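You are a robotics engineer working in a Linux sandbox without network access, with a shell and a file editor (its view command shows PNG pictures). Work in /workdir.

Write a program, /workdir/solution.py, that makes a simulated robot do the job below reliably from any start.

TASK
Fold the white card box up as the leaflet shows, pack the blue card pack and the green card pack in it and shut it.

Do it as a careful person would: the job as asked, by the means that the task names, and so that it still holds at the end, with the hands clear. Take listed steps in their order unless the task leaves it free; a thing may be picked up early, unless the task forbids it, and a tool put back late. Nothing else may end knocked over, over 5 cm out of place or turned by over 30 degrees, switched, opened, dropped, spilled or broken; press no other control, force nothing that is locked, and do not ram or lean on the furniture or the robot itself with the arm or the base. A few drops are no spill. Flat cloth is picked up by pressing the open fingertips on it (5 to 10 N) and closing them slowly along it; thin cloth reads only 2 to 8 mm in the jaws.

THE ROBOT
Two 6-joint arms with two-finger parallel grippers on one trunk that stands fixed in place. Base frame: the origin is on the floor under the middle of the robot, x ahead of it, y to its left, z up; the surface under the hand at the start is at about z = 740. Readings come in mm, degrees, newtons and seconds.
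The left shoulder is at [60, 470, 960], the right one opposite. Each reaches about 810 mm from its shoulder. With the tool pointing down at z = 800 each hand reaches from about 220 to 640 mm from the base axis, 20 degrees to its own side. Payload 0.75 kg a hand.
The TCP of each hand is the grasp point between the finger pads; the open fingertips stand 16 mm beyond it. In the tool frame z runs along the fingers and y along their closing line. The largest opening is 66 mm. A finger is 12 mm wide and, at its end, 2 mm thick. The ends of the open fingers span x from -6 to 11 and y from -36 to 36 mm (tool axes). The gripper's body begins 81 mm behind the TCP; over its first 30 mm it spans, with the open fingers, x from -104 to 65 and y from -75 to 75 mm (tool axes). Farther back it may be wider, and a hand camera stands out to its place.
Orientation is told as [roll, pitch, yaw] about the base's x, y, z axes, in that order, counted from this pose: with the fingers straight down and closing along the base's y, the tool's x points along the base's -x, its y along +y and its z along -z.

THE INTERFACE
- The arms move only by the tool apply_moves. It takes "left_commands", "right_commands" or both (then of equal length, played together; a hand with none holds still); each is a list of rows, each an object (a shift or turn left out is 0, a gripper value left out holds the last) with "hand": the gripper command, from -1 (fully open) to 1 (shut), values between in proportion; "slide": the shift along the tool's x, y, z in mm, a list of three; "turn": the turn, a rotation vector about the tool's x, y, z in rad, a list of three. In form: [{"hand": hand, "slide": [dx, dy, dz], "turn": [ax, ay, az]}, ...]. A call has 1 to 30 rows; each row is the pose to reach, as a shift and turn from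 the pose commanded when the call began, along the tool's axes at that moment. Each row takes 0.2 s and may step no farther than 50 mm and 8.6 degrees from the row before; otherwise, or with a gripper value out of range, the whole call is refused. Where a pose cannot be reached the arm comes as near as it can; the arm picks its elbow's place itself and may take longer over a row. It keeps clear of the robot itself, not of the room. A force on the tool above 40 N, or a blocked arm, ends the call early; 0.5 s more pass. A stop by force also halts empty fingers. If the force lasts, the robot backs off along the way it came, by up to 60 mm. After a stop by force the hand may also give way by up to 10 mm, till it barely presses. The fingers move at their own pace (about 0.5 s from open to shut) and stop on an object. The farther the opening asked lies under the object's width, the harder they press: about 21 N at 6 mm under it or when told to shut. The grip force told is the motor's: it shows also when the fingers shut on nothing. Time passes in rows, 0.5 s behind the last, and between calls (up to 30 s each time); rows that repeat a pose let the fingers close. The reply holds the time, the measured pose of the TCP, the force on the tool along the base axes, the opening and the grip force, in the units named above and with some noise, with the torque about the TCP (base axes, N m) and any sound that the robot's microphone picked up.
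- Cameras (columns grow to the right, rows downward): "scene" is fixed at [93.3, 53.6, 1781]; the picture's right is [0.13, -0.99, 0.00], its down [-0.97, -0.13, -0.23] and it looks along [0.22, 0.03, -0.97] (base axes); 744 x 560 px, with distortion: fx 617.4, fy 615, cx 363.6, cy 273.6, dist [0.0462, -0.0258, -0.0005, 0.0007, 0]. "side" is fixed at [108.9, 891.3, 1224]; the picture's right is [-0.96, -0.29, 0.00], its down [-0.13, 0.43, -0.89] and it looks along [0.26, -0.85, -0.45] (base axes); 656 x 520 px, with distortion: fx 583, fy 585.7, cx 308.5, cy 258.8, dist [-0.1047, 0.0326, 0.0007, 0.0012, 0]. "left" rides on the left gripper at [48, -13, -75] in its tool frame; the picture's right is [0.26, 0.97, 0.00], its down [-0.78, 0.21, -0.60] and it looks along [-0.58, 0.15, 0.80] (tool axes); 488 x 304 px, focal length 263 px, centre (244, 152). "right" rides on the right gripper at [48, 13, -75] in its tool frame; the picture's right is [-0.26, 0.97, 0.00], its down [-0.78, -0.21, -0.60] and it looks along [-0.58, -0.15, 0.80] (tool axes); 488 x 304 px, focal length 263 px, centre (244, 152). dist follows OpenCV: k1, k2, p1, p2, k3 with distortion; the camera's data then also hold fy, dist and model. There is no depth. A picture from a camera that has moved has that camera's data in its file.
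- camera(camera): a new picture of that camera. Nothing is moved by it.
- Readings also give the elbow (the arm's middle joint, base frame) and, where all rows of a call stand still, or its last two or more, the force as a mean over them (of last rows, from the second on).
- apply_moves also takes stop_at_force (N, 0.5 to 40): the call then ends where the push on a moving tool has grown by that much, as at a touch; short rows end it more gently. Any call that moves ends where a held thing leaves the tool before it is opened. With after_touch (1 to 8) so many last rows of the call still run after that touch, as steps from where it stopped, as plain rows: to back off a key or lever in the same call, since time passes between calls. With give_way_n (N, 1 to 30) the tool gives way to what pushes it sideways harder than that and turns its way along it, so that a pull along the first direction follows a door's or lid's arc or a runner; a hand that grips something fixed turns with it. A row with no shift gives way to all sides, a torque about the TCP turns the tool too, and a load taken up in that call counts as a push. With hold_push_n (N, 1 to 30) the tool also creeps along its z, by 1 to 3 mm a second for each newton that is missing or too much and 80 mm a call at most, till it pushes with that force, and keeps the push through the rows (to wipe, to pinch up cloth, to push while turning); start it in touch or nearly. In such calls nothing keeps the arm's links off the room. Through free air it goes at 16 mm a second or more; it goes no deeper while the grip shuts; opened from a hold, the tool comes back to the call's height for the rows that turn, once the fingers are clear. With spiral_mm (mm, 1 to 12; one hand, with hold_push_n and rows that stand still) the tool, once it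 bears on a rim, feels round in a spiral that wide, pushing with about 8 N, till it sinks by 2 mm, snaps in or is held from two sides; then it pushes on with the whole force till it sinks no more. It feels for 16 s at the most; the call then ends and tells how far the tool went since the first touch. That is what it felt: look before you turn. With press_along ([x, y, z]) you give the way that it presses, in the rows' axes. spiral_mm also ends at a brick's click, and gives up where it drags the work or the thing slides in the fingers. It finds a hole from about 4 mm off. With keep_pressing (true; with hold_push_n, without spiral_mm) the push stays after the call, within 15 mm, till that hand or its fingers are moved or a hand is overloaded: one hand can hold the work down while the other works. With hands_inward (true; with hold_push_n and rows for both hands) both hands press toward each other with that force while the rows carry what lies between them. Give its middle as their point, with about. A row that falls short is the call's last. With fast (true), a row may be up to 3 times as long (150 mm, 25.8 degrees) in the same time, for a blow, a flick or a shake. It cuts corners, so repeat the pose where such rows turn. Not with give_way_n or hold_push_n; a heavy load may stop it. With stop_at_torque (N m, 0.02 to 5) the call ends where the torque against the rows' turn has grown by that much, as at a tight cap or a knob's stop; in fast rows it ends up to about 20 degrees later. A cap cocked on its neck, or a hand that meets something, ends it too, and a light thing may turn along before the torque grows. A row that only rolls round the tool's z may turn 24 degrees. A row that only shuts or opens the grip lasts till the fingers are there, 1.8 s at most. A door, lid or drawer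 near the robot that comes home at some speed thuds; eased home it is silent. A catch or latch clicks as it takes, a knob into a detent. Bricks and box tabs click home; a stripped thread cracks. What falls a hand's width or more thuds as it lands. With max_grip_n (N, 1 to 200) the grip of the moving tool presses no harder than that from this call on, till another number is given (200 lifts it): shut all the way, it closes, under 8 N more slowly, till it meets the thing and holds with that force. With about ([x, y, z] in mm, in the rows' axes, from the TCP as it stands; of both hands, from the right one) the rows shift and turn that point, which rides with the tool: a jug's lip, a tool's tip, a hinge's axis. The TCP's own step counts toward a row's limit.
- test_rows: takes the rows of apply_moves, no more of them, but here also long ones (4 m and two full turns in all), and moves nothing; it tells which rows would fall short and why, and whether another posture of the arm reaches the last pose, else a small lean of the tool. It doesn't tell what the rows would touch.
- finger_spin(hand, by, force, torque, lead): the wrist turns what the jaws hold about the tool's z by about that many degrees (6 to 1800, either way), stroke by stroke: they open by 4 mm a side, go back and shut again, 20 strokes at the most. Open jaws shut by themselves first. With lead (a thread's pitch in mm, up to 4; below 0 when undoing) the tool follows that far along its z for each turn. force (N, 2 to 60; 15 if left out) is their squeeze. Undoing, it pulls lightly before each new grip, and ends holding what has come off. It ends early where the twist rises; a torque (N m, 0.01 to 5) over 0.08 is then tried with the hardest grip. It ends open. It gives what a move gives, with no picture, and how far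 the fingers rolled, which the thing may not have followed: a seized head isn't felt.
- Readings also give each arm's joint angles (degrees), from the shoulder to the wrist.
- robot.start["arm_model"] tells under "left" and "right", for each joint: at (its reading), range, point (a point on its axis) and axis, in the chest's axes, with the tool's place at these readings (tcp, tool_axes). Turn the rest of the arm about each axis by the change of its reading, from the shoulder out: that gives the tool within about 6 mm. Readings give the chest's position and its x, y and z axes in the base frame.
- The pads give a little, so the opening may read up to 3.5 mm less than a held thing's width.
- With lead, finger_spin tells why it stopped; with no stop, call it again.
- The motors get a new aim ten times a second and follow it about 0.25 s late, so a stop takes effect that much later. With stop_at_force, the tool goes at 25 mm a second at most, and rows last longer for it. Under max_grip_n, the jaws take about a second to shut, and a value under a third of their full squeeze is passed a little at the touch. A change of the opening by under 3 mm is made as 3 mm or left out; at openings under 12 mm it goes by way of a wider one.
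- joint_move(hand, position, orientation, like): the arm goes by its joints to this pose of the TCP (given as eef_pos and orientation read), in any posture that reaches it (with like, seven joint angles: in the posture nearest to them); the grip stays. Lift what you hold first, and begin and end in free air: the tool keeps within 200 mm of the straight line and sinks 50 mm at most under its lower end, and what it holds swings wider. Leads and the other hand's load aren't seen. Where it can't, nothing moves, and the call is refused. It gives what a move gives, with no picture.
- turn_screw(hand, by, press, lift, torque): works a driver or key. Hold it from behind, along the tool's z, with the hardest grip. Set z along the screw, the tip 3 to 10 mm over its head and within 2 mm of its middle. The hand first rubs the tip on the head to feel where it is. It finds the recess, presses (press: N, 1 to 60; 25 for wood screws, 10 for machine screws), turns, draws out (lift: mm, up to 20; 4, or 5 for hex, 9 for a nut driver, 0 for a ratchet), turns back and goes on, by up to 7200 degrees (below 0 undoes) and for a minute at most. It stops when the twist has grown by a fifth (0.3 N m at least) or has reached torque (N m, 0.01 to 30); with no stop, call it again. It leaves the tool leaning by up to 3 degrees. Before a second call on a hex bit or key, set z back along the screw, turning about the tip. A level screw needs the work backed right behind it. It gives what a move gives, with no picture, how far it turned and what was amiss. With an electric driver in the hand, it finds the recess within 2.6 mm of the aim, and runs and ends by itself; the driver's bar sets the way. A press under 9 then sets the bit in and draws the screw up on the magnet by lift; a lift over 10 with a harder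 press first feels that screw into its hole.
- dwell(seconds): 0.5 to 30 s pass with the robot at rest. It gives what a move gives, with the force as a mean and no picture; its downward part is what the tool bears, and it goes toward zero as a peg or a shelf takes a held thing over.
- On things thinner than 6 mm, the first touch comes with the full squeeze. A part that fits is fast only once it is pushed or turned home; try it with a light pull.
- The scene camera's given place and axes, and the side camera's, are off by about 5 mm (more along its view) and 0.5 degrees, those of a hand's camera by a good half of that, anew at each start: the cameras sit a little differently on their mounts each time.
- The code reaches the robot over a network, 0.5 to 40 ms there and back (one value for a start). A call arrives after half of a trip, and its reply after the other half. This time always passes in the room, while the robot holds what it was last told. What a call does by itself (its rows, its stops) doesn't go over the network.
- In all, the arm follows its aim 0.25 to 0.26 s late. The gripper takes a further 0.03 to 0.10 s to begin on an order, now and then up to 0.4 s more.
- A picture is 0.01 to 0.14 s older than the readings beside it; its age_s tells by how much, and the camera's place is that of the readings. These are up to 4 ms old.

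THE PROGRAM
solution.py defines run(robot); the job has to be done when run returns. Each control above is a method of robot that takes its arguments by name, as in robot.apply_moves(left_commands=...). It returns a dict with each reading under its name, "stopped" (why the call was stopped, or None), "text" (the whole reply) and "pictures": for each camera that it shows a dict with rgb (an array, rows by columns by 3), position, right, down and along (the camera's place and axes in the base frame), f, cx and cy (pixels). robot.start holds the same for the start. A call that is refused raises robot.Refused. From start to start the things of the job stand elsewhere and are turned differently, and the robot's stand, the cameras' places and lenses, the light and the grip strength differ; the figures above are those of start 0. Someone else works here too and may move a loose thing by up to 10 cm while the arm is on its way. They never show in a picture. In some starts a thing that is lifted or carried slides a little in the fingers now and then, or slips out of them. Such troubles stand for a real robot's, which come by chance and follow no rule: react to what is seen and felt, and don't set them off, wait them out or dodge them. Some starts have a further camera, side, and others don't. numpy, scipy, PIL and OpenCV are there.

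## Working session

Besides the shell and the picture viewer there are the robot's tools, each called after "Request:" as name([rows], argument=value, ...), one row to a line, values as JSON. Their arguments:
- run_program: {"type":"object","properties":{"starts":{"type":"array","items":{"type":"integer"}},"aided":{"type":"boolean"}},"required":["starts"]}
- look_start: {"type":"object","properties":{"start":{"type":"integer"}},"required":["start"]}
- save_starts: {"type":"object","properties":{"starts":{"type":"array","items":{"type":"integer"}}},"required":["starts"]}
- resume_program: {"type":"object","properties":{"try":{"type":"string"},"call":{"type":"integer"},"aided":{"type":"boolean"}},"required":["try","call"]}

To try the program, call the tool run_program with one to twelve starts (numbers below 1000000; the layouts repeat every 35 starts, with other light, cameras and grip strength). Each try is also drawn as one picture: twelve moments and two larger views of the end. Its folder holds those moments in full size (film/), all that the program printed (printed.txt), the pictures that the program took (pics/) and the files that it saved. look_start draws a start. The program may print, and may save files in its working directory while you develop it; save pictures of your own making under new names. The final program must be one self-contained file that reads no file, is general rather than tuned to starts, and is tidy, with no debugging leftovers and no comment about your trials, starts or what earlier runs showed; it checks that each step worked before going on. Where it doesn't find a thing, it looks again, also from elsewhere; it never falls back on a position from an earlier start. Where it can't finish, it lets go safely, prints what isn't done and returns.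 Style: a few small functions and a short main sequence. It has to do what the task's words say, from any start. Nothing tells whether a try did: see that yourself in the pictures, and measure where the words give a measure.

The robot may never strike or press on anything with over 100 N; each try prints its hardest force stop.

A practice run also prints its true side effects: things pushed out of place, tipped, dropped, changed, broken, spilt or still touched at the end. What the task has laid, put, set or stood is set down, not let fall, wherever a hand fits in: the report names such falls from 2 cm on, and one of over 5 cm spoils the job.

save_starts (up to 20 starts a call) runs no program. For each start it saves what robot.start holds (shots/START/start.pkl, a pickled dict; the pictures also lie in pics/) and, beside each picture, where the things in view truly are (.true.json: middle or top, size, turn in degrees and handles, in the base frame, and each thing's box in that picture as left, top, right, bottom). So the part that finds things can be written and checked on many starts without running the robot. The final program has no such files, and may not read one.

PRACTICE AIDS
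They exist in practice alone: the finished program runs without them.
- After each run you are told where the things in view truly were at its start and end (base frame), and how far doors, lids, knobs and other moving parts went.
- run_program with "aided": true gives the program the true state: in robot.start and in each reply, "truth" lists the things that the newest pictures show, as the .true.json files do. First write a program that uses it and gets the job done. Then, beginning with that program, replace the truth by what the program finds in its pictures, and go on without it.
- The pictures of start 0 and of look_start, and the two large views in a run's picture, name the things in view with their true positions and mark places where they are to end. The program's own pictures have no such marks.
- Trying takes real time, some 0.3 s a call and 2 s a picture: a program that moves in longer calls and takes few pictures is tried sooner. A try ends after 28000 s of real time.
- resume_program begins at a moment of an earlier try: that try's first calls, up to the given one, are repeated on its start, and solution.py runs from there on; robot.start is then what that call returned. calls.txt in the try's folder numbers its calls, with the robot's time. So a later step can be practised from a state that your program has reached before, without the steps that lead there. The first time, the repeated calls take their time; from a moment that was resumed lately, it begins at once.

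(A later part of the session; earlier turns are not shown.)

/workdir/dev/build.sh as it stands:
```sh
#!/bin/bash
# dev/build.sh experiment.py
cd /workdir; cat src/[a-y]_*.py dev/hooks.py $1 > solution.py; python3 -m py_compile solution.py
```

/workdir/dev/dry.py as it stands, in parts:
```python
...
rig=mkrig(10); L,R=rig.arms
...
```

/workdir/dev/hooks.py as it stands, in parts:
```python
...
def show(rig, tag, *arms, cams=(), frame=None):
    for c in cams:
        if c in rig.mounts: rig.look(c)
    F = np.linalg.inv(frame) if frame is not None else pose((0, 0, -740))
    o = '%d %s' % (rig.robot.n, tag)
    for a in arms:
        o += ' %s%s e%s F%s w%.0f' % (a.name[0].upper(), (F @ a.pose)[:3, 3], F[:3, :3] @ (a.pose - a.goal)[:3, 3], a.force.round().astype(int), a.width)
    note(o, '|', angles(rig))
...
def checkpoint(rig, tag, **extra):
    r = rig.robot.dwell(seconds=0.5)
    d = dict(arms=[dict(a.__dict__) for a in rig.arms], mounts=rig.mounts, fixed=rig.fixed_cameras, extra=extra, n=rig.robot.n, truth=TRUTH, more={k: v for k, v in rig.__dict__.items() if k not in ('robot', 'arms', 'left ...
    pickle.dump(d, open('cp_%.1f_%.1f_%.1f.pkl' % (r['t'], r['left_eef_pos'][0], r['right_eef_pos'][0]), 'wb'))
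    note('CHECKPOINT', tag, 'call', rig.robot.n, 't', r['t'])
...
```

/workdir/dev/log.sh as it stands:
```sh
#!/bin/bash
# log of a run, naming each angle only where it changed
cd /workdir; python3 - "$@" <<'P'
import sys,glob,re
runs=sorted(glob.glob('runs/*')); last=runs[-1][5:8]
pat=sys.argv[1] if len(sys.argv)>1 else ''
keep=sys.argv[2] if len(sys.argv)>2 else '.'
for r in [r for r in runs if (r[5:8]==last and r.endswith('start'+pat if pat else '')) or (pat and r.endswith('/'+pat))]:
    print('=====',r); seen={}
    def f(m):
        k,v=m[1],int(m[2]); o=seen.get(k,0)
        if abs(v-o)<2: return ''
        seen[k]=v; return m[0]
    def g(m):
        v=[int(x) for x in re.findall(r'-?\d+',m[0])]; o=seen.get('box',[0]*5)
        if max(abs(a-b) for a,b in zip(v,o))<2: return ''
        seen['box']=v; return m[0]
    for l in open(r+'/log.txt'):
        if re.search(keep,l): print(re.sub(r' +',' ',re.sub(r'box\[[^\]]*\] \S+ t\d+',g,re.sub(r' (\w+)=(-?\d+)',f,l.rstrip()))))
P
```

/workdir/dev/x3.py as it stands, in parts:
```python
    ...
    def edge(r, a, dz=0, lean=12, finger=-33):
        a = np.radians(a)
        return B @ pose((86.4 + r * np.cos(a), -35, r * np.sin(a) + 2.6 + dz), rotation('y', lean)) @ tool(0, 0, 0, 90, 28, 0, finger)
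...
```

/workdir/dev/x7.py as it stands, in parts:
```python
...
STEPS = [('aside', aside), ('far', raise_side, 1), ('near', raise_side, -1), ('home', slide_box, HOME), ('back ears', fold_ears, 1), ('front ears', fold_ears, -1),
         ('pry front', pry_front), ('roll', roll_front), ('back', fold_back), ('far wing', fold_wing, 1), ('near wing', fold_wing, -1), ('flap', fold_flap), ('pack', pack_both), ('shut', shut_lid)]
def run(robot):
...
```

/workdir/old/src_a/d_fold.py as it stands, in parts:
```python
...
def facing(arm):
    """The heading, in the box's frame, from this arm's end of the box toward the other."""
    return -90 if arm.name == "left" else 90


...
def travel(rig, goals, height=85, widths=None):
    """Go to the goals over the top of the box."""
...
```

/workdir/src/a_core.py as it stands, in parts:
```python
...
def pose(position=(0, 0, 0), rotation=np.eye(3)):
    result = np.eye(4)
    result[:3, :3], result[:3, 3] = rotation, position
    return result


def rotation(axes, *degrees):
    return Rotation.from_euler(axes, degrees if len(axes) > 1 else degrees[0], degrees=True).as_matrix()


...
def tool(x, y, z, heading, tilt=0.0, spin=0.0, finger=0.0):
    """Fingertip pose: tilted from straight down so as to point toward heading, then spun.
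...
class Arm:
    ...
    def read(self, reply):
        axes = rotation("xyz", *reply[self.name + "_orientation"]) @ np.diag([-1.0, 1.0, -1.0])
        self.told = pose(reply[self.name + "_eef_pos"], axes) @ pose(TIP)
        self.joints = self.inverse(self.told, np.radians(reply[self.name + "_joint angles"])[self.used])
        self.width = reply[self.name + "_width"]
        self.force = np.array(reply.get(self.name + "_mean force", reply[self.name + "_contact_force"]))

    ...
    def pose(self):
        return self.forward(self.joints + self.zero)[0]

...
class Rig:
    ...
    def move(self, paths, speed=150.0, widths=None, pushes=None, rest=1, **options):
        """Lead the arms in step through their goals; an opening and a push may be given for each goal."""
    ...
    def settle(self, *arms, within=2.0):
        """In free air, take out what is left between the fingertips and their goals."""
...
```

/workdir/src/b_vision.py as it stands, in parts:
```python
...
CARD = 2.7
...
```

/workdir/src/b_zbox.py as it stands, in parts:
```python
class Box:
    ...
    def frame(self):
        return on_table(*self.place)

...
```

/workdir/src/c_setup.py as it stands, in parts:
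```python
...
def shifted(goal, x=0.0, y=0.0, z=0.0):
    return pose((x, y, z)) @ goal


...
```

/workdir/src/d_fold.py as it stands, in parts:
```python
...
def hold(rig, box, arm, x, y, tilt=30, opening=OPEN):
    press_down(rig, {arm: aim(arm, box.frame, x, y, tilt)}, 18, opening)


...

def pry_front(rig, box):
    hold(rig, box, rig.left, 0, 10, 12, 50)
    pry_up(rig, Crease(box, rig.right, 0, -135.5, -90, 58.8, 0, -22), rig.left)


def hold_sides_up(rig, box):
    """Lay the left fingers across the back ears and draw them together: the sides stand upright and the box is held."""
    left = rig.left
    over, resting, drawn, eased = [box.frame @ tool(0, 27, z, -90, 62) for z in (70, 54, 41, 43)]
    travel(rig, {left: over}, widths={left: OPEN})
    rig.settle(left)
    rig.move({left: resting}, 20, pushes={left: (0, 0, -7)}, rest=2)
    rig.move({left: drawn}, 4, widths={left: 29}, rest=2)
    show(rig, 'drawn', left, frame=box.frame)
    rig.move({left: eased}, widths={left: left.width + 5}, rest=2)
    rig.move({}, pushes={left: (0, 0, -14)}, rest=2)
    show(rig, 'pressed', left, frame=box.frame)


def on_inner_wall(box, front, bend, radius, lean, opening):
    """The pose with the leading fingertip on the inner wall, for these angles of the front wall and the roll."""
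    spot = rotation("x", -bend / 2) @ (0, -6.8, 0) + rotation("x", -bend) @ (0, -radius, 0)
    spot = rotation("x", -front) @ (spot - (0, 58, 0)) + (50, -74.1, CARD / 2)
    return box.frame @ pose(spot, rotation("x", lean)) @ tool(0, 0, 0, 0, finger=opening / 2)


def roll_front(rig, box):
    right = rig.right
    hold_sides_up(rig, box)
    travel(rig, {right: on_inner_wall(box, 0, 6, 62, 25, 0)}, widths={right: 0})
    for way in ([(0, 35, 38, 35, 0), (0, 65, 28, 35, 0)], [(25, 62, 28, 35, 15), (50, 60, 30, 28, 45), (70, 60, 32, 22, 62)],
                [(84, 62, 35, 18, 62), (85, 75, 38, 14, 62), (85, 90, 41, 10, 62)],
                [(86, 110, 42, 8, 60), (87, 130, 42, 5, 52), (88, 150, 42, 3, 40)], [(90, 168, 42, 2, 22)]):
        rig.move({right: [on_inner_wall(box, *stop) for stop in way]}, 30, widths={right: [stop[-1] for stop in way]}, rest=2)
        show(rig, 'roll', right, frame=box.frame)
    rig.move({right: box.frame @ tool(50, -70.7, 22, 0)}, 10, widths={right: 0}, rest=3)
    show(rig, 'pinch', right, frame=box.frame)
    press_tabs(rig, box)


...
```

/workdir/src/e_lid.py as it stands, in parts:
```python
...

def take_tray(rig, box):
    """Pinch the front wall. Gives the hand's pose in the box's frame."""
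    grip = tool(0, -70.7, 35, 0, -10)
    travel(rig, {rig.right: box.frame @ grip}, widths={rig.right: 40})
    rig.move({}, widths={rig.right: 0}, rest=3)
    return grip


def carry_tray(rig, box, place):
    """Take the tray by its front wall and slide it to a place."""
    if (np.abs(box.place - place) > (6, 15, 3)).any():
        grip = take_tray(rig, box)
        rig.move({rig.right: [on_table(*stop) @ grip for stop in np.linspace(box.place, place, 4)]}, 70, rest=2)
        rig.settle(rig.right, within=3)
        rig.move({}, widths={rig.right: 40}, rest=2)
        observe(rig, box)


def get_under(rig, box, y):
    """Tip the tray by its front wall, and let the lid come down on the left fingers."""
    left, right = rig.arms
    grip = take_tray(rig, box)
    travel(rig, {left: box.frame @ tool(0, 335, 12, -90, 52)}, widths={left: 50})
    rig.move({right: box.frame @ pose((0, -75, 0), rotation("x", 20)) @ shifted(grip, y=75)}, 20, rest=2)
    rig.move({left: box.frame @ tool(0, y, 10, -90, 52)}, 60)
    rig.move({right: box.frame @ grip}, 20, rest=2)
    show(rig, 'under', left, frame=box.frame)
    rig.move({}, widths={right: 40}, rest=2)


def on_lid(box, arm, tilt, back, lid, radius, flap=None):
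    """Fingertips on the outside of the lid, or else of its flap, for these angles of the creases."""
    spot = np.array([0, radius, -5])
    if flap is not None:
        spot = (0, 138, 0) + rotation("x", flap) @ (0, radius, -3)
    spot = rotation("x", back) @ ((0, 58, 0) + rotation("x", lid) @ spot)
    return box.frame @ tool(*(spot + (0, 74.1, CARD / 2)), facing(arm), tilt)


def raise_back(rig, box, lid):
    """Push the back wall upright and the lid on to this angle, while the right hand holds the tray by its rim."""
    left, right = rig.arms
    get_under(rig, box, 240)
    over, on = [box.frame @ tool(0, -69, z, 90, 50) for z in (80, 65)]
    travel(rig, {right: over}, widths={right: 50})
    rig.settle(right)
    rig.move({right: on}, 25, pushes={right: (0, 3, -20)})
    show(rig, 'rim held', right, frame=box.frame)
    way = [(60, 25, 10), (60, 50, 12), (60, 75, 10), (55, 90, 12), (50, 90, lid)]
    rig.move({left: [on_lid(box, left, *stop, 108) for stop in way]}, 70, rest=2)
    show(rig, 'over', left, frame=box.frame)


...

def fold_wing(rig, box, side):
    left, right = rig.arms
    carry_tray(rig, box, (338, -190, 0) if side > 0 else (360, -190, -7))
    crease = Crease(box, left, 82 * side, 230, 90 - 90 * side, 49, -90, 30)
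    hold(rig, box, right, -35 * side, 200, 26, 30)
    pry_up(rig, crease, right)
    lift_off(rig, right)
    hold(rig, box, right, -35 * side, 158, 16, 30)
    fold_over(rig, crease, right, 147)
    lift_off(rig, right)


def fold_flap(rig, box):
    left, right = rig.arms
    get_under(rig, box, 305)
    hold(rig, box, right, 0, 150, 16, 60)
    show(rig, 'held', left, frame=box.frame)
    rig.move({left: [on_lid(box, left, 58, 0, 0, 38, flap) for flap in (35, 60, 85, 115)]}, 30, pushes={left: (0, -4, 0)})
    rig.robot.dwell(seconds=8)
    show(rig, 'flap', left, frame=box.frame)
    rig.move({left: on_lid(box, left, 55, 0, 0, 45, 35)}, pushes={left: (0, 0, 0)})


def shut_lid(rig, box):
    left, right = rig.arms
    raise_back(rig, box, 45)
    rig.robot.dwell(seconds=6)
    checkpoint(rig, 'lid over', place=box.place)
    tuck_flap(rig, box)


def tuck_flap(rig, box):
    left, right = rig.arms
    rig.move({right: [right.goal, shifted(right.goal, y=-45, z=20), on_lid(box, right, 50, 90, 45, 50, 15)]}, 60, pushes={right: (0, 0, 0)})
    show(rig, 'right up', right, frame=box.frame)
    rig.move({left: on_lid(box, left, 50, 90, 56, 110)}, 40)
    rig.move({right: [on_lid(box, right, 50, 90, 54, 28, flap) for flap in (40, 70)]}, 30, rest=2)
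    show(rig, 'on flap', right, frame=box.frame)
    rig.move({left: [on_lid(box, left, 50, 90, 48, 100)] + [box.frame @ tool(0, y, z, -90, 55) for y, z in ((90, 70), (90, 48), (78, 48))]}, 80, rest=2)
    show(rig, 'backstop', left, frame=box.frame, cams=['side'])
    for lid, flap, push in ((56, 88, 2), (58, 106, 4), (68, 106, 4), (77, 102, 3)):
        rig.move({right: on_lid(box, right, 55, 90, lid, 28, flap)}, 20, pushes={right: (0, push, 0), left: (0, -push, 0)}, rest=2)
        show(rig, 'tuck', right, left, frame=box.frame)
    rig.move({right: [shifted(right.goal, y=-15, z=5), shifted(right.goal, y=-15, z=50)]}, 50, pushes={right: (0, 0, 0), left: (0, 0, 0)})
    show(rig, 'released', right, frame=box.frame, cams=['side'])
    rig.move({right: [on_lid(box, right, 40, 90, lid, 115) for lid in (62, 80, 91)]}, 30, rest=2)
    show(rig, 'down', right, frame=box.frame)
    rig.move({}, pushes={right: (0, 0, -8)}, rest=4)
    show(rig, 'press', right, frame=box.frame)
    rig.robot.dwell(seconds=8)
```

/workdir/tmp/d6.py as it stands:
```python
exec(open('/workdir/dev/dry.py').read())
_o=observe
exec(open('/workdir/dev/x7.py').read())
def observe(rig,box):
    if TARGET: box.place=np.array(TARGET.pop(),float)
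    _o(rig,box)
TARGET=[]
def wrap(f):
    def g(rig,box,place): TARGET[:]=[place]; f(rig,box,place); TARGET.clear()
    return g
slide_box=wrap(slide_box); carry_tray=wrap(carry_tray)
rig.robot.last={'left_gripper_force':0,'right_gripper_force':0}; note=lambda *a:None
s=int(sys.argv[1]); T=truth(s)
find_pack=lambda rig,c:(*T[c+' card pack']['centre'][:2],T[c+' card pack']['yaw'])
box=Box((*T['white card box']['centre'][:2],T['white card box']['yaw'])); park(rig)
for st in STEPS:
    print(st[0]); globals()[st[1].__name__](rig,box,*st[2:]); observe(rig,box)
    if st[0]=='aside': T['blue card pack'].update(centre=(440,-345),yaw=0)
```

```bash
cd /workdir && python3 - <<'E'
s=open('src/d_fold.py').read()
a=s.index('def pry_front'); b=s.index('def hold_sides_up')
s=s[:a]+'''def take_side(rig, box, arm):
    """Pinch the far side wall. Gives the hand's pose in the box's frame."""
    grip = tool(87, -facing(arm) / 9, 32, facing(arm), 25)
    travel(rig, {arm: box.frame @ grip}, widths={arm: 60})
    rig.move({}, widths={arm: 0}, rest=3)
    show(rig, 'side taken', arm, frame=box.frame)
    return grip


def get_under(rig, box, arm, edge):
    """Lift the box by its far side and set it down with this edge on the arm's fingers. The other hand holds on."""
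    holder = rig.left if arm is rig.right else rig.right
    grip = take_side(rig, box, holder)
    before, under = [box.frame @ tool(55, edge + np.sign(edge) * gap, 9, facing(arm), 52) for gap in (20, -14)]
    travel(rig, {arm: before}, widths={arm: 24})
    rig.move({holder: box.frame @ pose((-110, 0, 0), rotation("y", -14)) @ shifted(grip, x=110)}, 40, rest=2)
    show(rig, 'lifted', holder, frame=box.frame, cams=['side'])
    rig.move({arm: under}, 50)
    rig.move({holder: [box.frame @ grip] * 2}, 40, pushes={holder: [(0, 0, 0), (0, 0, -16)]}, rest=2)
    show(rig, 'under', arm, holder, frame=box.frame)


def raise_front(rig, box):
    """Push the front wall upright by its far end, and on, so that the crease along its top gives before the next one."""
    left, right = rig.arms

    def hand(front, rim):
        spot = rotation("x", -front) @ ((0, -58, 0) + rotation("x", -rim) @ (0, -42, -4))
        return box.frame @ tool(*spot + (55, -74.1, CARD / 2), 90, 58)

    get_under(rig, box, right, -196)
    for way, push in (([(15, 0), (35, 0)], 1), ([(55, 5), (75, 10)], 3), ([(88, 15)], 5), ([(90, 35)], 5), ([(90, 55)], 4)):
        rig.move({right: [hand(*stop) for stop in way]}, 40, pushes={right: (0, push, 0), left: (0, -push, -16)}, rest=2)
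        show(rig, 'front', right, frame=box.frame)
    rig.robot.dwell(seconds=6)
    rig.move({right: [hand(90, 0), hand(50, 0)]}, pushes={right: (0, 0, 0), left: (0, 0, 0)})
    rig.move({}, widths={left: 60}, rest=2)


'''+s[b:]
a=s.index('    travel(rig, {right: on_inner_wall(box, 0, 6'); b=s.index('                [(86, 110')
s=s[:a]+'''    travel(rig, {right: on_inner_wall(box, 30, 20, 42, 35, 62)}, 140, {right: 62})
    for way in ([(50, 30, 42, 32, 62), (70, 40, 42, 26, 62)], [(84, 55, 42, 18, 62), (85, 75, 42, 14, 62), (85, 90, 42, 10, 62)],
'''+s[b:]
open('src/d_fold.py','w').write(s)

s=open('src/e_lid.py').read()
a=s.index('def take_tray'); b=s.index('def carry_tray')
s=s[:a]+s[b:]
s=s.replace("take_tray(rig, box)","take_side(rig, box, rig.right)").replace("by its front wall and slide","by a side wall and slide")
a=s.index('def get_under'); b=s.index('def on_lid')
s=s[:a]+s[b:]
s=s.replace("def on_lid(box, arm, tilt, back, lid, radius, flap=None):","def on_lid(box, arm, tilt, back, lid, radius, flap=None, x=0):").replace("(spot + (0, 74.1, CARD / 2))","(spot + (x, 74.1, CARD / 2))")
a=s.index('def raise_back'); b=s.index('def fold_wing')
s=s[:a]+'''def raise_back(rig, box, edge):
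    """Push the back wall upright by the lid, which ends at edge. The right hand holds the tray."""
    left = rig.left
    get_under(rig, box, left, edge)
    for way in ((12, 30), (50, 70), (87,)):
        rig.move({left: [on_lid(box, left, 58, back, 10, edge - 156, x=55) for back in way]}, 70, rest=2)
        show(rig, 'over', left, frame=box.frame)


def fold_back(rig, box):
    """Fold the back wall up, then lay the lid open on the table, where its wings can be folded."""
    left, right = rig.arms
    raise_back(rig, box, 319)
    rig.move({left: [box.frame @ tool(x, y, z, -90, 55) for x, y, z in ((55, 220, 170), (55, 340, 110), (0, 340, 260), (-30, 170, 260))]}, 200)
    show(rig, 'let go', left, frame=box.frame)
    way = [box.frame @ tool(*rotation("x", back) @ (-30, 120, 6) + (0, 74, 0), -90, 15) for back in (60, 45, 25, 0)]
    rig.move({left: way}, 80)
    rig.move({}, pushes={left: (0, 0, -8)})
    rig.robot.dwell(seconds=12)
    show(rig, 'laid', left, frame=box.frame)
    rig.move({}, widths={right: 50}, pushes={right: (0, 0, 0)}, rest=2)


'''+s[b:]
a=s.index('def fold_flap'); b=s.index('def tuck_flap')
s=s[:a]+'''def fold_flap(rig, box):
    left, right = rig.arms
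    get_under(rig, box, left, 319)
    rig.move({}, widths={right: 50}, pushes={right: (0, 0, 0)}, rest=2)
    hold(rig, box, right, 0, 205, 24, 40)
    show(rig, 'held', left, frame=box.frame)
    for way in ((30, 45), (60, 85), (115,)):
        rig.move({left: [on_lid(box, left, 58, 0, 0, 35, flap, x=45) for flap in way]}, 30, pushes={left: (0, -5, 0)})
        show(rig, 'flap', left, frame=box.frame)
    rig.robot.dwell(seconds=8)
    rig.move({left: on_lid(box, left, 55, 0, 0, 45, 35, x=45)}, pushes={left: (0, 0, 0)})


def shut_lid(rig, box):
    left, right = rig.arms
    raise_back(rig, box, 271)
    rig.robot.dwell(seconds=5)
    rig.move({}, widths={right: 40}, pushes={right: (0, 0, 0)}, rest=2)
    rig.move({right: right.goal @ pose((0, 0, -55))})
    over, on = [box.frame @ tool(20, -69, z, 90, 50) for z in (80, 65)]
    travel(rig, {right: over}, widths={right: 50})
    rig.settle(right)
    rig.move({right: on}, 25, pushes={right: (0, 0, -18)})
    show(rig, 'rim held', right, frame=box.frame)
    rig.move({left: [on_lid(box, left, 50, 90, lid, 112, x=50) for lid in (25, 47)]}, 50)
    rig.robot.dwell(seconds=4)
    show(rig, 'lid over', left, frame=box.frame)
    checkpoint(rig, 'lid over', place=box.place)
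    tuck_flap(rig, box)


'''+s[b:]
s=s.replace("on_lid(box, left, 50, 90, 56, 110)","on_lid(box, left, 50, 90, 56, 110, x=50)").replace("on_lid(box, left, 50, 90, 48, 100)","on_lid(box, left, 50, 90, 48, 100, x=50)")
open('src/e_lid.py','w').write(s)
E
sed -i "s/('pry front', pry_front)/('front', raise_front)/" dev/x7.py; python3 tmp/d6.py 10 | sed -n '/^front$/,$p' && dev/build.sh dev/x7.py
```

```text
front
    lifted {'Rtable': 11}
    under {'Rtable': 11}
roll
back
    lifted {'Ltable': 11}
    under {'Ltable': 11}
    let go {'step': 10}
far wing
    beside {'Lleaf': 9}
    held {'hands': 10}
    .. {'hands': 11}
near wing
    held {'hands': 10}
    .. {'hands': 11}
flap
    lifted {'Lleaf': -13, 'Ltable': 11}
    under {'Lleaf': -13, 'Ltable': 11}
    held {'Lleaf': -10, 'Ltable': 11}
    flap {'Lleaf': -8, 'Ltable': 7}
    flap {'Lleaf': 3}
    flap {'Lleaf': 10}
    .. {'Lleaf': 3}
    parked {'Lleaf': 3}
pack
    over spot {'Rlimit': 10}
    set {'Rlimit': 9}
    put {'Rlimit': 9}
shut
    lifted {'Ltable': 11}
    under {'Ltable': 11}
```

```bash
cd /workdir && python3 - <<'E'
s=open('src/d_fold.py').read()
s=s.replace("def get_under(rig, box, arm, edge):","def get_under(rig, box, arm, x, edge):").replace("tool(55, edge +","tool(x, edge +").replace("get_under(rig, box, right, -196)","get_under(rig, box, right, 55, -196)")
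open('src/d_fold.py','w').write(s)
s=open('src/e_lid.py').read()
s=s.replace("get_under(rig, box, left, ","get_under(rig, box, left, 20, ")
import re
s=re.sub(r", x=\d+\)",")",s).replace("(spot + (x, 74.1","(spot + (20, 74.1").replace("((55, 220, 170), (55, 340, 110)","((20, 220, 170), (20, 340, 110)").replace("tool(0, y, z, -90, 55) for y, z in ((90, 70)","tool(20, y, z, -90, 55) for y, z in ((90, 70)")
open('src/e_lid.py','w').write(s)
E
python3 tmp/d6.py 10 | sed -n '/^flap$/,$p' && dev/build.sh dev/x7.py
```

```text
flap
    lifted {'Ltable': 11}
    under {'Ltable': 11}
    held {'Ltable': 11}
    flap {'Ltable': 7}
pack
    over spot {'Rlimit': 10}
    set {'Rlimit': 9}
    put {'Rlimit': 9}
shut
    lifted {'Ltable': 11}
    under {'Ltable': 11}
```

Request:
resume_program(try="034_start0", call=166, aided=true)

```text
start 0: the program ran to its end; ended at 693 s after 116 calls; force stops 0; side effects: order box lid is still touched; order box left dust is still touched; picture: runs/036_start0/film.png
truly, at the start (base frame, mm): white card box middle [316.0, 9.0, 741.0], turned -10.0 degrees; blue card pack middle [341.0, -277.0, 748.0], turned 79.0 degrees; white card box inside top [316.0, 11.0, 743.0], turned -10.0 degrees; green card pack middle [415.0, 431.0, 748.0], turned -54.0 degrees; white card box wall top middle [293.0, -125.0, 741.0], turned to -0.0 degrees (shut 90.0, open 0.0); white card box front wall middle [298.0, -93.0, 741.0], turned to -0.0 degrees (shut 90.0, open 0.0); white card box inner wall middle [288.0, -156.0, 741.0], turned to -0.0 degrees (shut 90.0, open 0.0); white card box right front ear middle [413.0, -109.0, 741.0], turned to -0.0 degrees (shut 90.0, open 0.0); white card box lid middle [349.0, 208.0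, 741.0], turned to -0.0 degrees (shut 90.0, open 0.0); white card box right side middle [430.0, -10.0, 741.0], turned to -0.0 degrees (shut 90.0, open 0.0); white card box back wall middle [333.0, 111.0, 741.0], turned to -0.0 degrees (shut 90.0, open 0.0); white card box left front ear middle [185.0, -70.0, 741.0], turned to -0.0 degrees (shut 90.0, open 0.0); white card box right lid wing middle [452.0, 194.0, 741.0], turned to 0.0 degrees (shut 90.0, open 0.0); white card box lid flap middle [365.0, 300.0, 741.0], turned to 0.0 degrees (shut 90.0, open 0.0); white card box left lid wing middle [247.0, 228.0, 741.0], turned to 0.0 degrees (shut 90.0, open 0.0); white card box right back ear middle [446.0, 89.0, 741.0], turned to 0.0 degrees (shut 90.0, open 0.0)
truly, at the end (base frame, mm): white card box middle [357.0, -186.0, 747.0], turned -6.0 degrees; blue card pack middle [420.0, -432.0, 748.0], turned 1.0 degrees; white card box inside top [357.0, -184.0, 749.0], turned -6.0 degrees; green card pack middle [415.0, 431.0, 748.0], turned -54.0 degrees; white card box lid middle [380.0, 14.0, 741.0], turned to 0.0 degrees (shut 90.0, open 0.0); white card box right lid wing middle [462.0, 8.0, 763.0], turned to 89.2 degrees (shut 90.0, open 0.0); white card box left lid wing middle [291.0, 28.0, 762.0], turned to 71.1 degrees (shut 90.0, open 0.0); white card box back wall middle [369.0, -83.0, 741.0], turned to 4.4 degrees (shut 90.0, open 0.0); white card box lid flap middle [390.0, 107.0, 742.0], turned to 1.3 degrees (shut 90.0, open 0.0); white card box right back ear middle [427.0, -116.0, 774.0], turned to 81.9 degrees (shut 90.0, open 0.0); white card box left back ear middle [304.0, -105.0, 775.0], turned to 88.6 degrees (shut 90.0, open 0.0); white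 card box right side middle [447.0, -193.0, 776.0], turned to 82.0 degrees (shut 90.0, open 0.0); white card box left side middle [267.0, -173.0, 776.0], turned to 81.4 degrees (shut 90.0, open 0.0); white card box right front ear middle [410.0, -264.0, 786.0], turned to 81.5 degrees (shut 90.0, open 0.0); leaflet middle [614.0, 183.0, 873.0], turned -92.0 degrees; white card box left front ear middle [288.0, -247.0, 786.0], turned to 87.8 degrees (shut 90.0, open 0.0)
truly, parts that move: white card box wall top turns from 90 (shut) to 0 (open) degrees: -0 at the start, -0 to 97.3 on the way, 54.1 at the end; white card box front wall turns from 90 (shut) to 0 (open) degrees: -0 at the start, -0 to 90.5 on the way, 49.4 at the end; white card box inner wall turns from 90 (shut) to 0 (open) degrees: -0 at the start, -0 to 71.6 on the way, 40.5 at the end; white card box right front ear turns from 90 (shut) to 0 (open) degrees: -0 at the start, -0 to 90.2 on the way, 81.5 at the end; white card box lid turns from 90 (shut) to 0 (open) degrees: -0 at the start, -2.3 to 13.2 on the way, 0 at the end; white card box right side turns from 90 (shut) to 0 (open) degrees: -0 at the start, -0 to 92 on the way, 82 at the end; white card box back wall turns from 90 (shut) to 0 (open) degrees: -0 at the start, -0.1 to 83.5 on the way, 4.4 at the end; white card box left front ear turns from 90 (shut) to 0 (open) degrees: -0 at the start, -0 to 103.1 on the way, 87.8 at the end
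```

```bash
cd /workdir; dev/log.sh | grep -vE 'beside|pry |pried|at pack|gripped|over spot| set |^[0-9.]+$'
```

```text
===== runs/036_start0
resumed /workdir/runs/034_start0/cp_412.1_369.7_379.0.pkl 0.20000000000004547
168 side taken L[87.3 9. 32.4] e[ 0.3 -1. 0.4] F[-1 0 2] w2 | box[357 -8 741] 1 t0 SF=89 SN=70 eFF=81 eNF=89 eFB=82 eNB=89
171 lifted L[73.4 11.4 74.6] e[-0. 1.4 -4.1] F[ 4 -4 -2] w2 | box[353 -6 767] 1 t12 SF=91
173 under R[ 57.2 -184. 9.5] e[ 2.2 -2. 0.5] F[-2 -3 1] w24 L[91. 13.3 32.8] e[4. 3.3 0.8] F[-3 5 20] w2 | box[360 -1 741] 0 t0 SF=89 F=9 rim=6 in=5
174 front R[ 55.9 -159.3 53.8] e[ 0.9 -0.9 -1.6] F[ 3 -1 -4] w24 | F=28 rim=10 in=9
175 front R[ 50.5 -92. 99.7] e[-4.5 4.8 0.8] F[ 0 -2 -2] w24 | eFF=88 F=76 rim=7 in=7
176 front R[ 48.8 -62.3 105.2] e[-6.2 8.3 4.1] F[-3 -4 1] w24 | eFF=90 eNF=92 F=90 rim=9
177 front R[ 49.5 -48.4 99.3] e[-5.5 4.9 3.2] F[-4 -6 3] w24 | eNF=96 rim=20 in=13
178 front R[ 50.1 -37.2 90.3] e[-4.9 4.8 3.6] F[-4 -6 3] w24 | eNF=103 rim=40
184 observe | box[360 -4 742] 1 t0 F=51 rim=21 in=1
CHECKPOINT front call 185 t 456.0
189 drawn L[ 3.8 27.4 44. ] e[3.8 0.4 3. ] F[-4 5 14] w28 | SF=92 SN=89 eNF=89 eFB=85
191 pressed L[ 3.9 27.1 44.9] e[3.9 0.1 1.9] F[ 1 -1 12] w30 | SN=87 eFF=88
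193 roll R[ 50.2 -108.9 89.2] e[ 0.2 -1.5 0.7] F[-3 -3 0] w62 | F=78 rim=23
194 roll R[ 51.8 -63.8 65.6] e[ 1.8 -0.3 3. ] F[-4 -5 3] w62 | eFF=90 F=90 rim=63 in=12
195 roll R[ 50.5 -61.6 30.9] e[0.5 5.7 6.3] F[-2 -2 5] w40 | SN=90 rim=97 in=38
 !! call 196 ['stopped in row 4 (right hand): the held thing left the tool; the commanded pose is now the measured one']
197 roll R[ 51.4 -64.1 25.8] e[1.4 5.5 7.2] F[-1 -1 4] w22 | in=61
198 pinch R[ 50.9 -65.6 27.1] e[0.9 5.1 5.1] F[-2 -1 2] w19 | rim=95 in=66
202 slid R[ 50.9 -65.7 25.6] e[0.9 5. 9.6] F[-4 -3 23] w19 | eFB=82 rim=93 in=69
203 press L[-55.8 -76.9 61.4] e[ 0.2 3.1 -3.6] F[-4 9 15] w0 R[ 51.2 -65.9 25.4] e[1.2 4.8 9.4] F[-4 -4 24] w19 | 
204 press L[-55.7 -76.6 61.7] e[ 0.3 3.4 -3.3] F[-2 4 23] w0 R[ 51.3 -65.8 25.4] e[1.3 4.9 9.4] F[-3 -3 27] w19 | 
205 press L[-55.4 -76.7 61.8] e[ 0.6 3.3 -3.2] F[-2 5 30] w0 R[ 51.4 -65.9 25.4] e[1.4 4.8 9.4] F[-3 -3 24] w19 | in=71
213 observe | box[355 -60 742] 1 t0 eFF=82 F=52 rim=55 in=41
CHECKPOINT roll call 214 t 526.0
216 side taken R[85.5 -8.2 32.5] e[-1.5 1.8 0.5] F[-1 -1 2] w2 | box[353 -61 741] 1 t0 SF=89 SN=82 eFF=87
219 lifted R[ 72.5 -10.2 78.9] e[-0.9 -0.2 0.2] F[ 3 3 -2] w2 | box[351 -62 768] 1 t13
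221 under L[ 22.1 303.3 9.9] e[ 2.1 -1.7 0.9] F[-1 2 1] w24 R[ 85.8 -10.6 32.4] e[-1.2 -0.6 0.4] F[-3 -3 19] w2 | box[353 -64 742] 2 t0 B=4 lid=4
222 over L[ 20.7 253.3 132.6] e[0.7 0.8 1.3] F[ 0 0 -3] w24 | B=27 lid=13 flap=3
223 over L[ 21.5 129.7 215.6] e[1.5 2.5 0.1] F[-2 3 0] w24 | eFB=88 B=66
224 over L[ 21.2 64.6 221.9] e[1.2 2.3 0.2] F[-2 2 0] w24 | B=84 lid=11
225 let go L[-30.2 171. 260.1] e[-0.2 1. 0.1] F[-2 2 0] w24 | eFB=82 B=29 flap=1
228 laid L[-31. 195.5 4.8] e[-1. 1.5 -1.2] F[ 2 -1 6] w24 | 
232 observe | eFF=81 F=50
CHECKPOINT back call 233 t 581.3
235 side taken R[85.1 -8.8 33.4] e[-1.9 1.2 1.4] F[-1 0 1] w2 | box[351 -63 742] 2 t0 eFF=86 B=1
240 observe | box[ 335 -183 741] 0 t0 SF=82 eFF=82
257 held L[-60.1 4.5 25. ] e[ 2. 4.5 -0.6] F[5 0 2] w66 | wF=150
263 observe | box[ 338 -182 741] 1 t0
CHECKPOINT far wing call 264 t 659.3
266 side taken R[85. -8.2 32.6] e[-2. 1.8 0.6] F[ 0 -1 7] w2 | SF=89 eFF=86 wF=89
272 observe | box[ 357 -187 741] -6 t0 SF=82 eFF=82
FAILED the fingertip slipped off an edge
282 failed L[-63.9 237.9 45.4] e[15.5 7.9 0.5] F[-4 -1 -3] w66 R[ 33.5 198.2 3.8] e[-1.5 -1.8 -1. ] F[ 8 0 19] w30 | 
```

```bash
cd /workdir && ls && ls src dev runs 2>/dev/null | head -120 && wc -l src/* dev/*.py
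```

```text
__pycache__
dev
old
pics
runs
shots
solution.py
src
start0
tmp
dev:
build.sh
calfit.py
dry.py
env.py
fingerfit.py
flatfit.py
hooks.py
ident.py
kin.py
lib0.py
log.sh
mont.py
test_find.py
tr.py
vis0.py
x1.py
x2.py
x3.py
x4.py
x5.py
x6.py
x7.py

runs:
003_start0
004_start10
005_start10
006_start14
006_start32
006_start33
007_start10
008_start10
009_start10
010_start10
011_start10
012_start10
013_start10
014_start10
015_start10
016_start10
017_start10
018_start10
019_start10
020_start10
021_start10
022_start10
023_start10
024_start10
025_start10
026_start10
027_start10
028_start10
029_start10
030_start10
031_start10
032_start10
033_start10
034_start0
034_start10
034_start2
035_start0
036_start0

src:
a_core.py
b_vision.py
b_zbox.py
c_setup.py
d_fold.py
e_lid.py
f_pack.py
  210 src/a_core.py
  248 src/b_vision.py
   19 src/b_zbox.py
   53 src/c_setup.py
  229 src/d_fold.py
  108 src/e_lid.py
   25 src/f_pack.py
   27 dev/calfit.py
   40 dev/dry.py
   20 dev/env.py
   40 dev/fingerfit.py
   63 dev/flatfit.py
  100 dev/hooks.py
   17 dev/ident.py
   33 dev/kin.py
   97 dev/lib0.py
   18 dev/mont.py
   20 dev/test_find.py
    7 dev/tr.py
   16 dev/vis0.py
   23 dev/x1.py
   28 dev/x2.py
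   22 dev/x3.py
   11 dev/x4.py
    6 dev/x5.py
   12 dev/x6.py
   25 dev/x7.py
 1517 total
```

```bash
cd /workdir && cat src/a_core.py src/b_zbox.py src/c_setup.py
```

```text
"""Fold up the mailer box, put both card packs in it and shut it."""
import re

import cv2
import numpy as np
from scipy.ndimage import map_coordinates
from scipy.optimize import least_squares
from scipy.spatial.transform import Rotation

TABLE_Z = 740.0
TIP = np.array([3.0, 0.0, 16.0])  # middle of the fingertips, from the TCP in tool axes
WRIST = np.array([-3.0, 0.0, -216.0])  # from the fingertips
REACH = 575.0  # the farthest that the wrist is asked to be from its shoulder
OPEN = 66.0
JOINT_STIFFNESS = np.array([65, 280, 230, 80, 100, 20]) * 1e3  # N mm per radian
JOINT_SAG = np.radians([0, 0.3, 0.05, 0, 0, 0])
JOINT_DRAG = np.radians([0.07, 0.7, 0.4, 0.1, 0.2, 0.1])  # how far friction keeps a joint behind its aim


class Failed(Exception):
    """A step could not be done."""


# ---------------------------------------------------------------- poses

def pose(position=(0, 0, 0), rotation=np.eye(3)):
    result = np.eye(4)
    result[:3, :3], result[:3, 3] = rotation, position
    return result


def rotation(axes, *degrees):
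    return Rotation.from_euler(axes, degrees if len(axes) > 1 else degrees[0], degrees=True).as_matrix()


def turn_of(matrix):
    return cv2.Rodrigues(np.ascontiguousarray(matrix[:3, :3]))[0].ravel()


def turned(vector):
    return cv2.Rodrigues(np.array(vector, float))[0]


def apply(frame, points):
    return np.asarray(points, float) @ frame[:3, :3].T + frame[:3, 3]


def on_table(x, y, yaw):
    return pose((x, y, TABLE_Z), rotation("z", yaw))


def tool(x, y, z, heading, tilt=0.0, spin=0.0, finger=0.0):
    """Fingertip pose: tilted from straight down so as to point toward heading, then spun.

    At spin 0 the fingers close across the heading. finger is the working point's place on the closing line.
    """
    axes = rotation("ZYZ", heading, -tilt, spin) @ np.diag([-1.0, 1.0, -1.0])
    return pose((x, y, z), axes) @ pose((0, -finger, 0))


def between(a, b, share):
    turn = turn_of(a[:3, :3].T @ b[:3, :3])
    return pose(a[:3, 3] + share * (b[:3, 3] - a[:3, 3]), a[:3, :3] @ turned(share * turn))


# ---------------------------------------------------------------- arms

class Arm:
    """One arm's kinematics. True joint angles are the read ones plus `zero`."""

    def __init__(self, name, start):
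        model = start["arm_model"][name]
        self.name = name
        self.used = [i for i, axis in enumerate(model["axis"]) if any(axis)]
        self.at = np.radians(model["at"])[self.used]
        self.limits = np.radians(model["range"])[self.used].T
        self.points = np.add(model["point"], start["chest position"])[self.used]
        self.axes = np.array(model["axis"])[self.used]
        tool_axes = Rotation.from_matrix(np.transpose(model["tool_axes"])).as_matrix()
        self.home = pose(np.add(model["tcp"], start["chest position"]), tool_axes) @ pose(TIP)
        self.zero, self.opening = np.zeros(6), OPEN
        self.read(start)
        self.restart()

    def forward(self, joints):
        """The fingertip pose and its Jacobian."""
        frame, points, axes = np.eye(4), [], []
        for point, axis, angle in zip(self.points, self.axes, joints - self.at):
            points.append(apply(frame, point))
            axes.append(frame[:3, :3] @ axis)
            turn = turned(axis * angle)
            frame = frame @ pose(point - turn @ point, turn)
        frame = frame @ self.home
        return frame, np.hstack([np.cross(axes, frame[:3, 3] - points), axes]).T

    def inverse(self, goal, joints):
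        weight = np.array([1, 1, 1, 100, 100, 100])
        for _ in range(60):
            frame, jacobian = self.forward(joints)
            error = weight * np.r_[goal[:3, 3] - frame[:3, 3], turn_of(goal[:3, :3] @ frame[:3, :3].T)]
            if np.abs(error).max() < 0.02:
                break
            jacobian = jacobian * weight[:, None]
            step = np.linalg.solve(jacobian.T @ jacobian + (4 + error @ error) * np.eye(6), jacobian.T @ error)
            joints = np.clip(joints + step, *self.limits)
        return joints

    def read(self, reply):
        axes = rotation("xyz", *reply[self.name + "_orientation"]) @ np.diag([-1.0, 1.0, -1.0])
        self.told = pose(reply[self.name + "_eef_pos"], axes) @ pose(TIP)
        self.joints = self.inverse(self.told, np.radians(reply[self.name + "_joint angles"])[self.used])
        self.width = reply[self.name + "_width"]
        self.force = np.array(reply.get(self.name + "_mean force", reply[self.name + "_contact_force"]))

    @property
    def pose(self):
        return self.forward(self.joints + self.zero)[0]

    def restart(self):
        """Take the place where the arm stands as its goal and as what it was last told."""
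        self.goal, self.goal_joints = self.pose, self.joints + self.zero
        self.command = self.told
        self.drag, self.trim, self.push = np.zeros(6), np.zeros(6), np.zeros(3)

    def command_for(self, goal, push):
        """What to ask of the soft joints so that the fingertips come to goal and press with push."""
        joints = self.inverse(goal, self.goal_joints)
        self.drag = np.clip(self.drag + 3 * (joints - self.goal_joints), -JOINT_DRAG, JOINT_DRAG)
        self.goal, self.goal_joints, self.push = goal, joints, push
        load = self.forward(joints)[1][:3].T @ push / JOINT_STIFFNESS
        return self.forward(joints - self.zero - JOINT_SAG + self.drag + self.trim + load)[0]

    def row(self, command, opening):
        span = pose(TIP) @ np.linalg.inv(self.command) @ command @ pose(-TIP)
        return {"hand": float(1 - 2 * opening / OPEN), "slide": span[:3, 3].tolist(),
                "turn": Rotation.from_matrix(span[:3, :3]).as_rotvec().tolist()}


def rows_needed(start, end, speed):
    """How many rows it takes from one (goal, push, opening) to the next."""
    span = np.linalg.inv(start[0]) @ end[0]
    way, turn, push = map(np.linalg.norm, (span[:3, 3], turn_of(span), end[1] - start[1]))
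    return 1 + int(max(way / (0.2 * speed), max(way / 42, turn / 0.11) + push / 5))


class Rig:
    """Both arms and the cameras. Goals are true fingertip poses in the base frame."""

    def __init__(self, robot):
        self.robot = robot
        self.left, self.right = self.arms = Arm("left", robot.start), Arm("right", robot.start)
        self.mounts = {name: np.zeros(6) for name in robot.start["pictures"]}
        self.fixed_cameras = [name for name in ("scene", "side") if name in self.mounts]

    def look(self, name):
        picture = self.robot.camera(camera=name)["pictures"][name]
        return View(picture, name, getattr(self, name, None), self.mounts[name])

    def move(self, paths, speed=150.0, widths=None, pushes=None, rest=1, **options):
        """Lead the arms in step through their goals; an opening and a push may be given for each goal."""
        widths, pushes = widths or {}, pushes or {}
        legs = max([np.size(path) // 16 for path in paths.values()], default=1)
        plans = {arm: [(arm.goal, arm.push, arm.opening),
                       *zip(np.broadcast_to(paths.get(arm, arm.goal), (legs, 4, 4)),
                            np.broadcast_to(pushes.get(arm, arm.push), (legs, 3)),
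                            np.broadcast_to(widths.get(arm, arm.opening), legs))]
                 for arm in self.arms if arm in {*paths, *widths, *pushes}}
        steps = {arm: [] for arm in plans}
        for arm in plans:
            arm.goal_joints = arm.inverse(arm.goal, arm.joints + arm.zero)
        for leg in range(legs):
            count = max(rows_needed(*plan[leg:leg + 2], speed) for plan in plans.values())
            for arm, plan in plans.items():
                goals, forces, openings = zip(*plan[leg:leg + 2])
                for share, push, opening in zip(*[np.linspace(*ends, count + 1)[1:] for ends in ((0, 1), forces, openings)]):
                    steps[arm].append((arm.command_for(between(*goals, share), push), opening))
        steps = {arm: rows + rows[-1:] * rest for arm, rows in steps.items()}
        for first in range(0, len(steps[arm]), 30):
            self.send({arm: rows[first:first + 30] for arm, rows in steps.items()}, options)

    def send(self, steps, options):
        reply = self.robot.apply_moves(
            **{arm.name + "_commands": [arm.row(*step) for step in rows] for arm, rows in steps.items()}, **options)
        for arm in self.arms:
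            arm.read(reply)
        for arm, rows in steps.items():
            arm.command, arm.opening = rows[-1]
        emptied = re.search(r"row (\d+).*left the tool", reply["stopped"] or "")
        if emptied:  # card that folds between the fingers gives this stop too; callers check what they hold
            steps = {arm: steps.get(arm, [(arm.command, arm.opening)] * len(rows))[max(int(emptied[1]) - 2, 0):]
                     for arm in self.arms}
            for arm in self.arms:
                arm.command = arm.told
            self.send(steps, options)
        elif reply["stopped"]:
            for arm in self.arms:
                arm.restart()
            raise Failed(reply["stopped"])

    def settle(self, *arms, within=2.0):
        """In free air, take out what is left between the fingertips and their goals."""
        for _ in range(4):
            astray = [arm for arm in arms if np.linalg.norm((arm.goal - arm.pose)[:3, 3]) > within]
            if not astray:
                return
            for arm in astray:
                error = arm.goal_joints - arm.joints - arm.zero
                slack = np.clip(arm.drag + 4 * error, -JOINT_DRAG, JOINT_DRAG) - arm.drag
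                arm.drag, arm.trim = arm.drag + slack, np.clip(arm.trim + 0.8 * (error - slack / 4), -0.03, 0.03)
            self.move({arm: arm.goal for arm in astray})


class Box:
    """Where the box stands (x, y, yaw) and how far each crease is folded."""

    def __init__(self, place):
        self.place, self.angles = np.array(place, float), dict.fromkeys(PANELS, 0.0)

    @property
    def frame(self):
        return on_table(*self.place)

    def panel_frames(self):
        """For each panel, the frame that takes its flat outline to where it is."""
        frames = {None: self.frame}
        for name, (parent, point, axis, _) in PANELS.items():
            point, turn = np.r_[point, CARD / 2], turned(np.r_[axis, 0] * np.radians(self.angles[name]))
            frames[name] = frames[parent] @ pose(point - turn @ point, turn)
        return frames


# ---------------------------------------------------------------- moving about

def shifted(goal, x=0.0, y=0.0, z=0.0):
    return pose((x, y, z)) @ goal


def lowered(goal, z, opening=OPEN):
    """The goal at that height at which the fingertips' lowest corner is z above the table."""
    return shifted(goal, z=TABLE_Z + z + 4.9 * abs(goal[2, 0]) + opening / 2 * abs(goal[2, 1]) - goal[2, 3])


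def raised(goal, height):
    return shifted(goal, z=max(0, TABLE_Z + height - goal[2, 3]))


def facing(arm):
    """The heading from this arm's side toward the other."""
    return -90 if arm.name == "left" else 90


def lift_off(rig, *arms, height=85):
    rig.move({arm: [arm.goal, raised(arm.goal, height)] for arm in arms}, 120, pushes={arm: (0, 0, 0) for arm in arms})


def travel(rig, goals, height=85, widths=None):
    """Go to the goals over the top of the box."""
    for arm in goals:
        arm.trim = np.zeros(6)
    rig.move({arm: [raised(arm.goal, height), raised(goal, height), goal] for arm, goal in goals.items()}, widths=widths)


def park(rig, *arms):
    goals = {rig.left: tool(380, 520, 930, -60), rig.right: tool(380, -470, 930, 60)}
    arms = arms or rig.arms
    rig.move({arm: [arm.goal, raised(arm.goal, 90), goals[arm]] for arm in arms}, 180, pushes={arm: (0, 0, 0) for arm in arms})


def calibrate(rig, place):
    """Look at the flat blank from many postures and fit the arms and cameras to what is seen."""
    postures = [(0, 150, 110, 60, 20, 20), (20, 100, 90, 80, 5, -60), (0, 130, 130, 85, -15, 0),
                (10, 110, 80, 70, 25, 80), (-10, 190, 70, 90, 35, 0), (0, 60, 120, 60, 10, 130)]
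    views = [rig.look(name) for name in rig.fixed_cameras]
    for arm, side in ((rig.left, -1), (rig.right, 1)):
        for x, y, z, heading, tilt, spin in postures:
            goal = tool(340 + x, place[1] / 2 - side * y, TABLE_Z + z, side * heading, tilt, side * spin)
            rig.move({arm: goal}, 200, widths={arm: OPEN}, rest=3)
            views.append(rig.look(arm.name))
        park(rig, arm)
    place, agreement = fit_rig(rig, views, place)
    note("calibrated", place, agreement, np.degrees(rig.left.zero), np.degrees(rig.right.zero))
    return place
```

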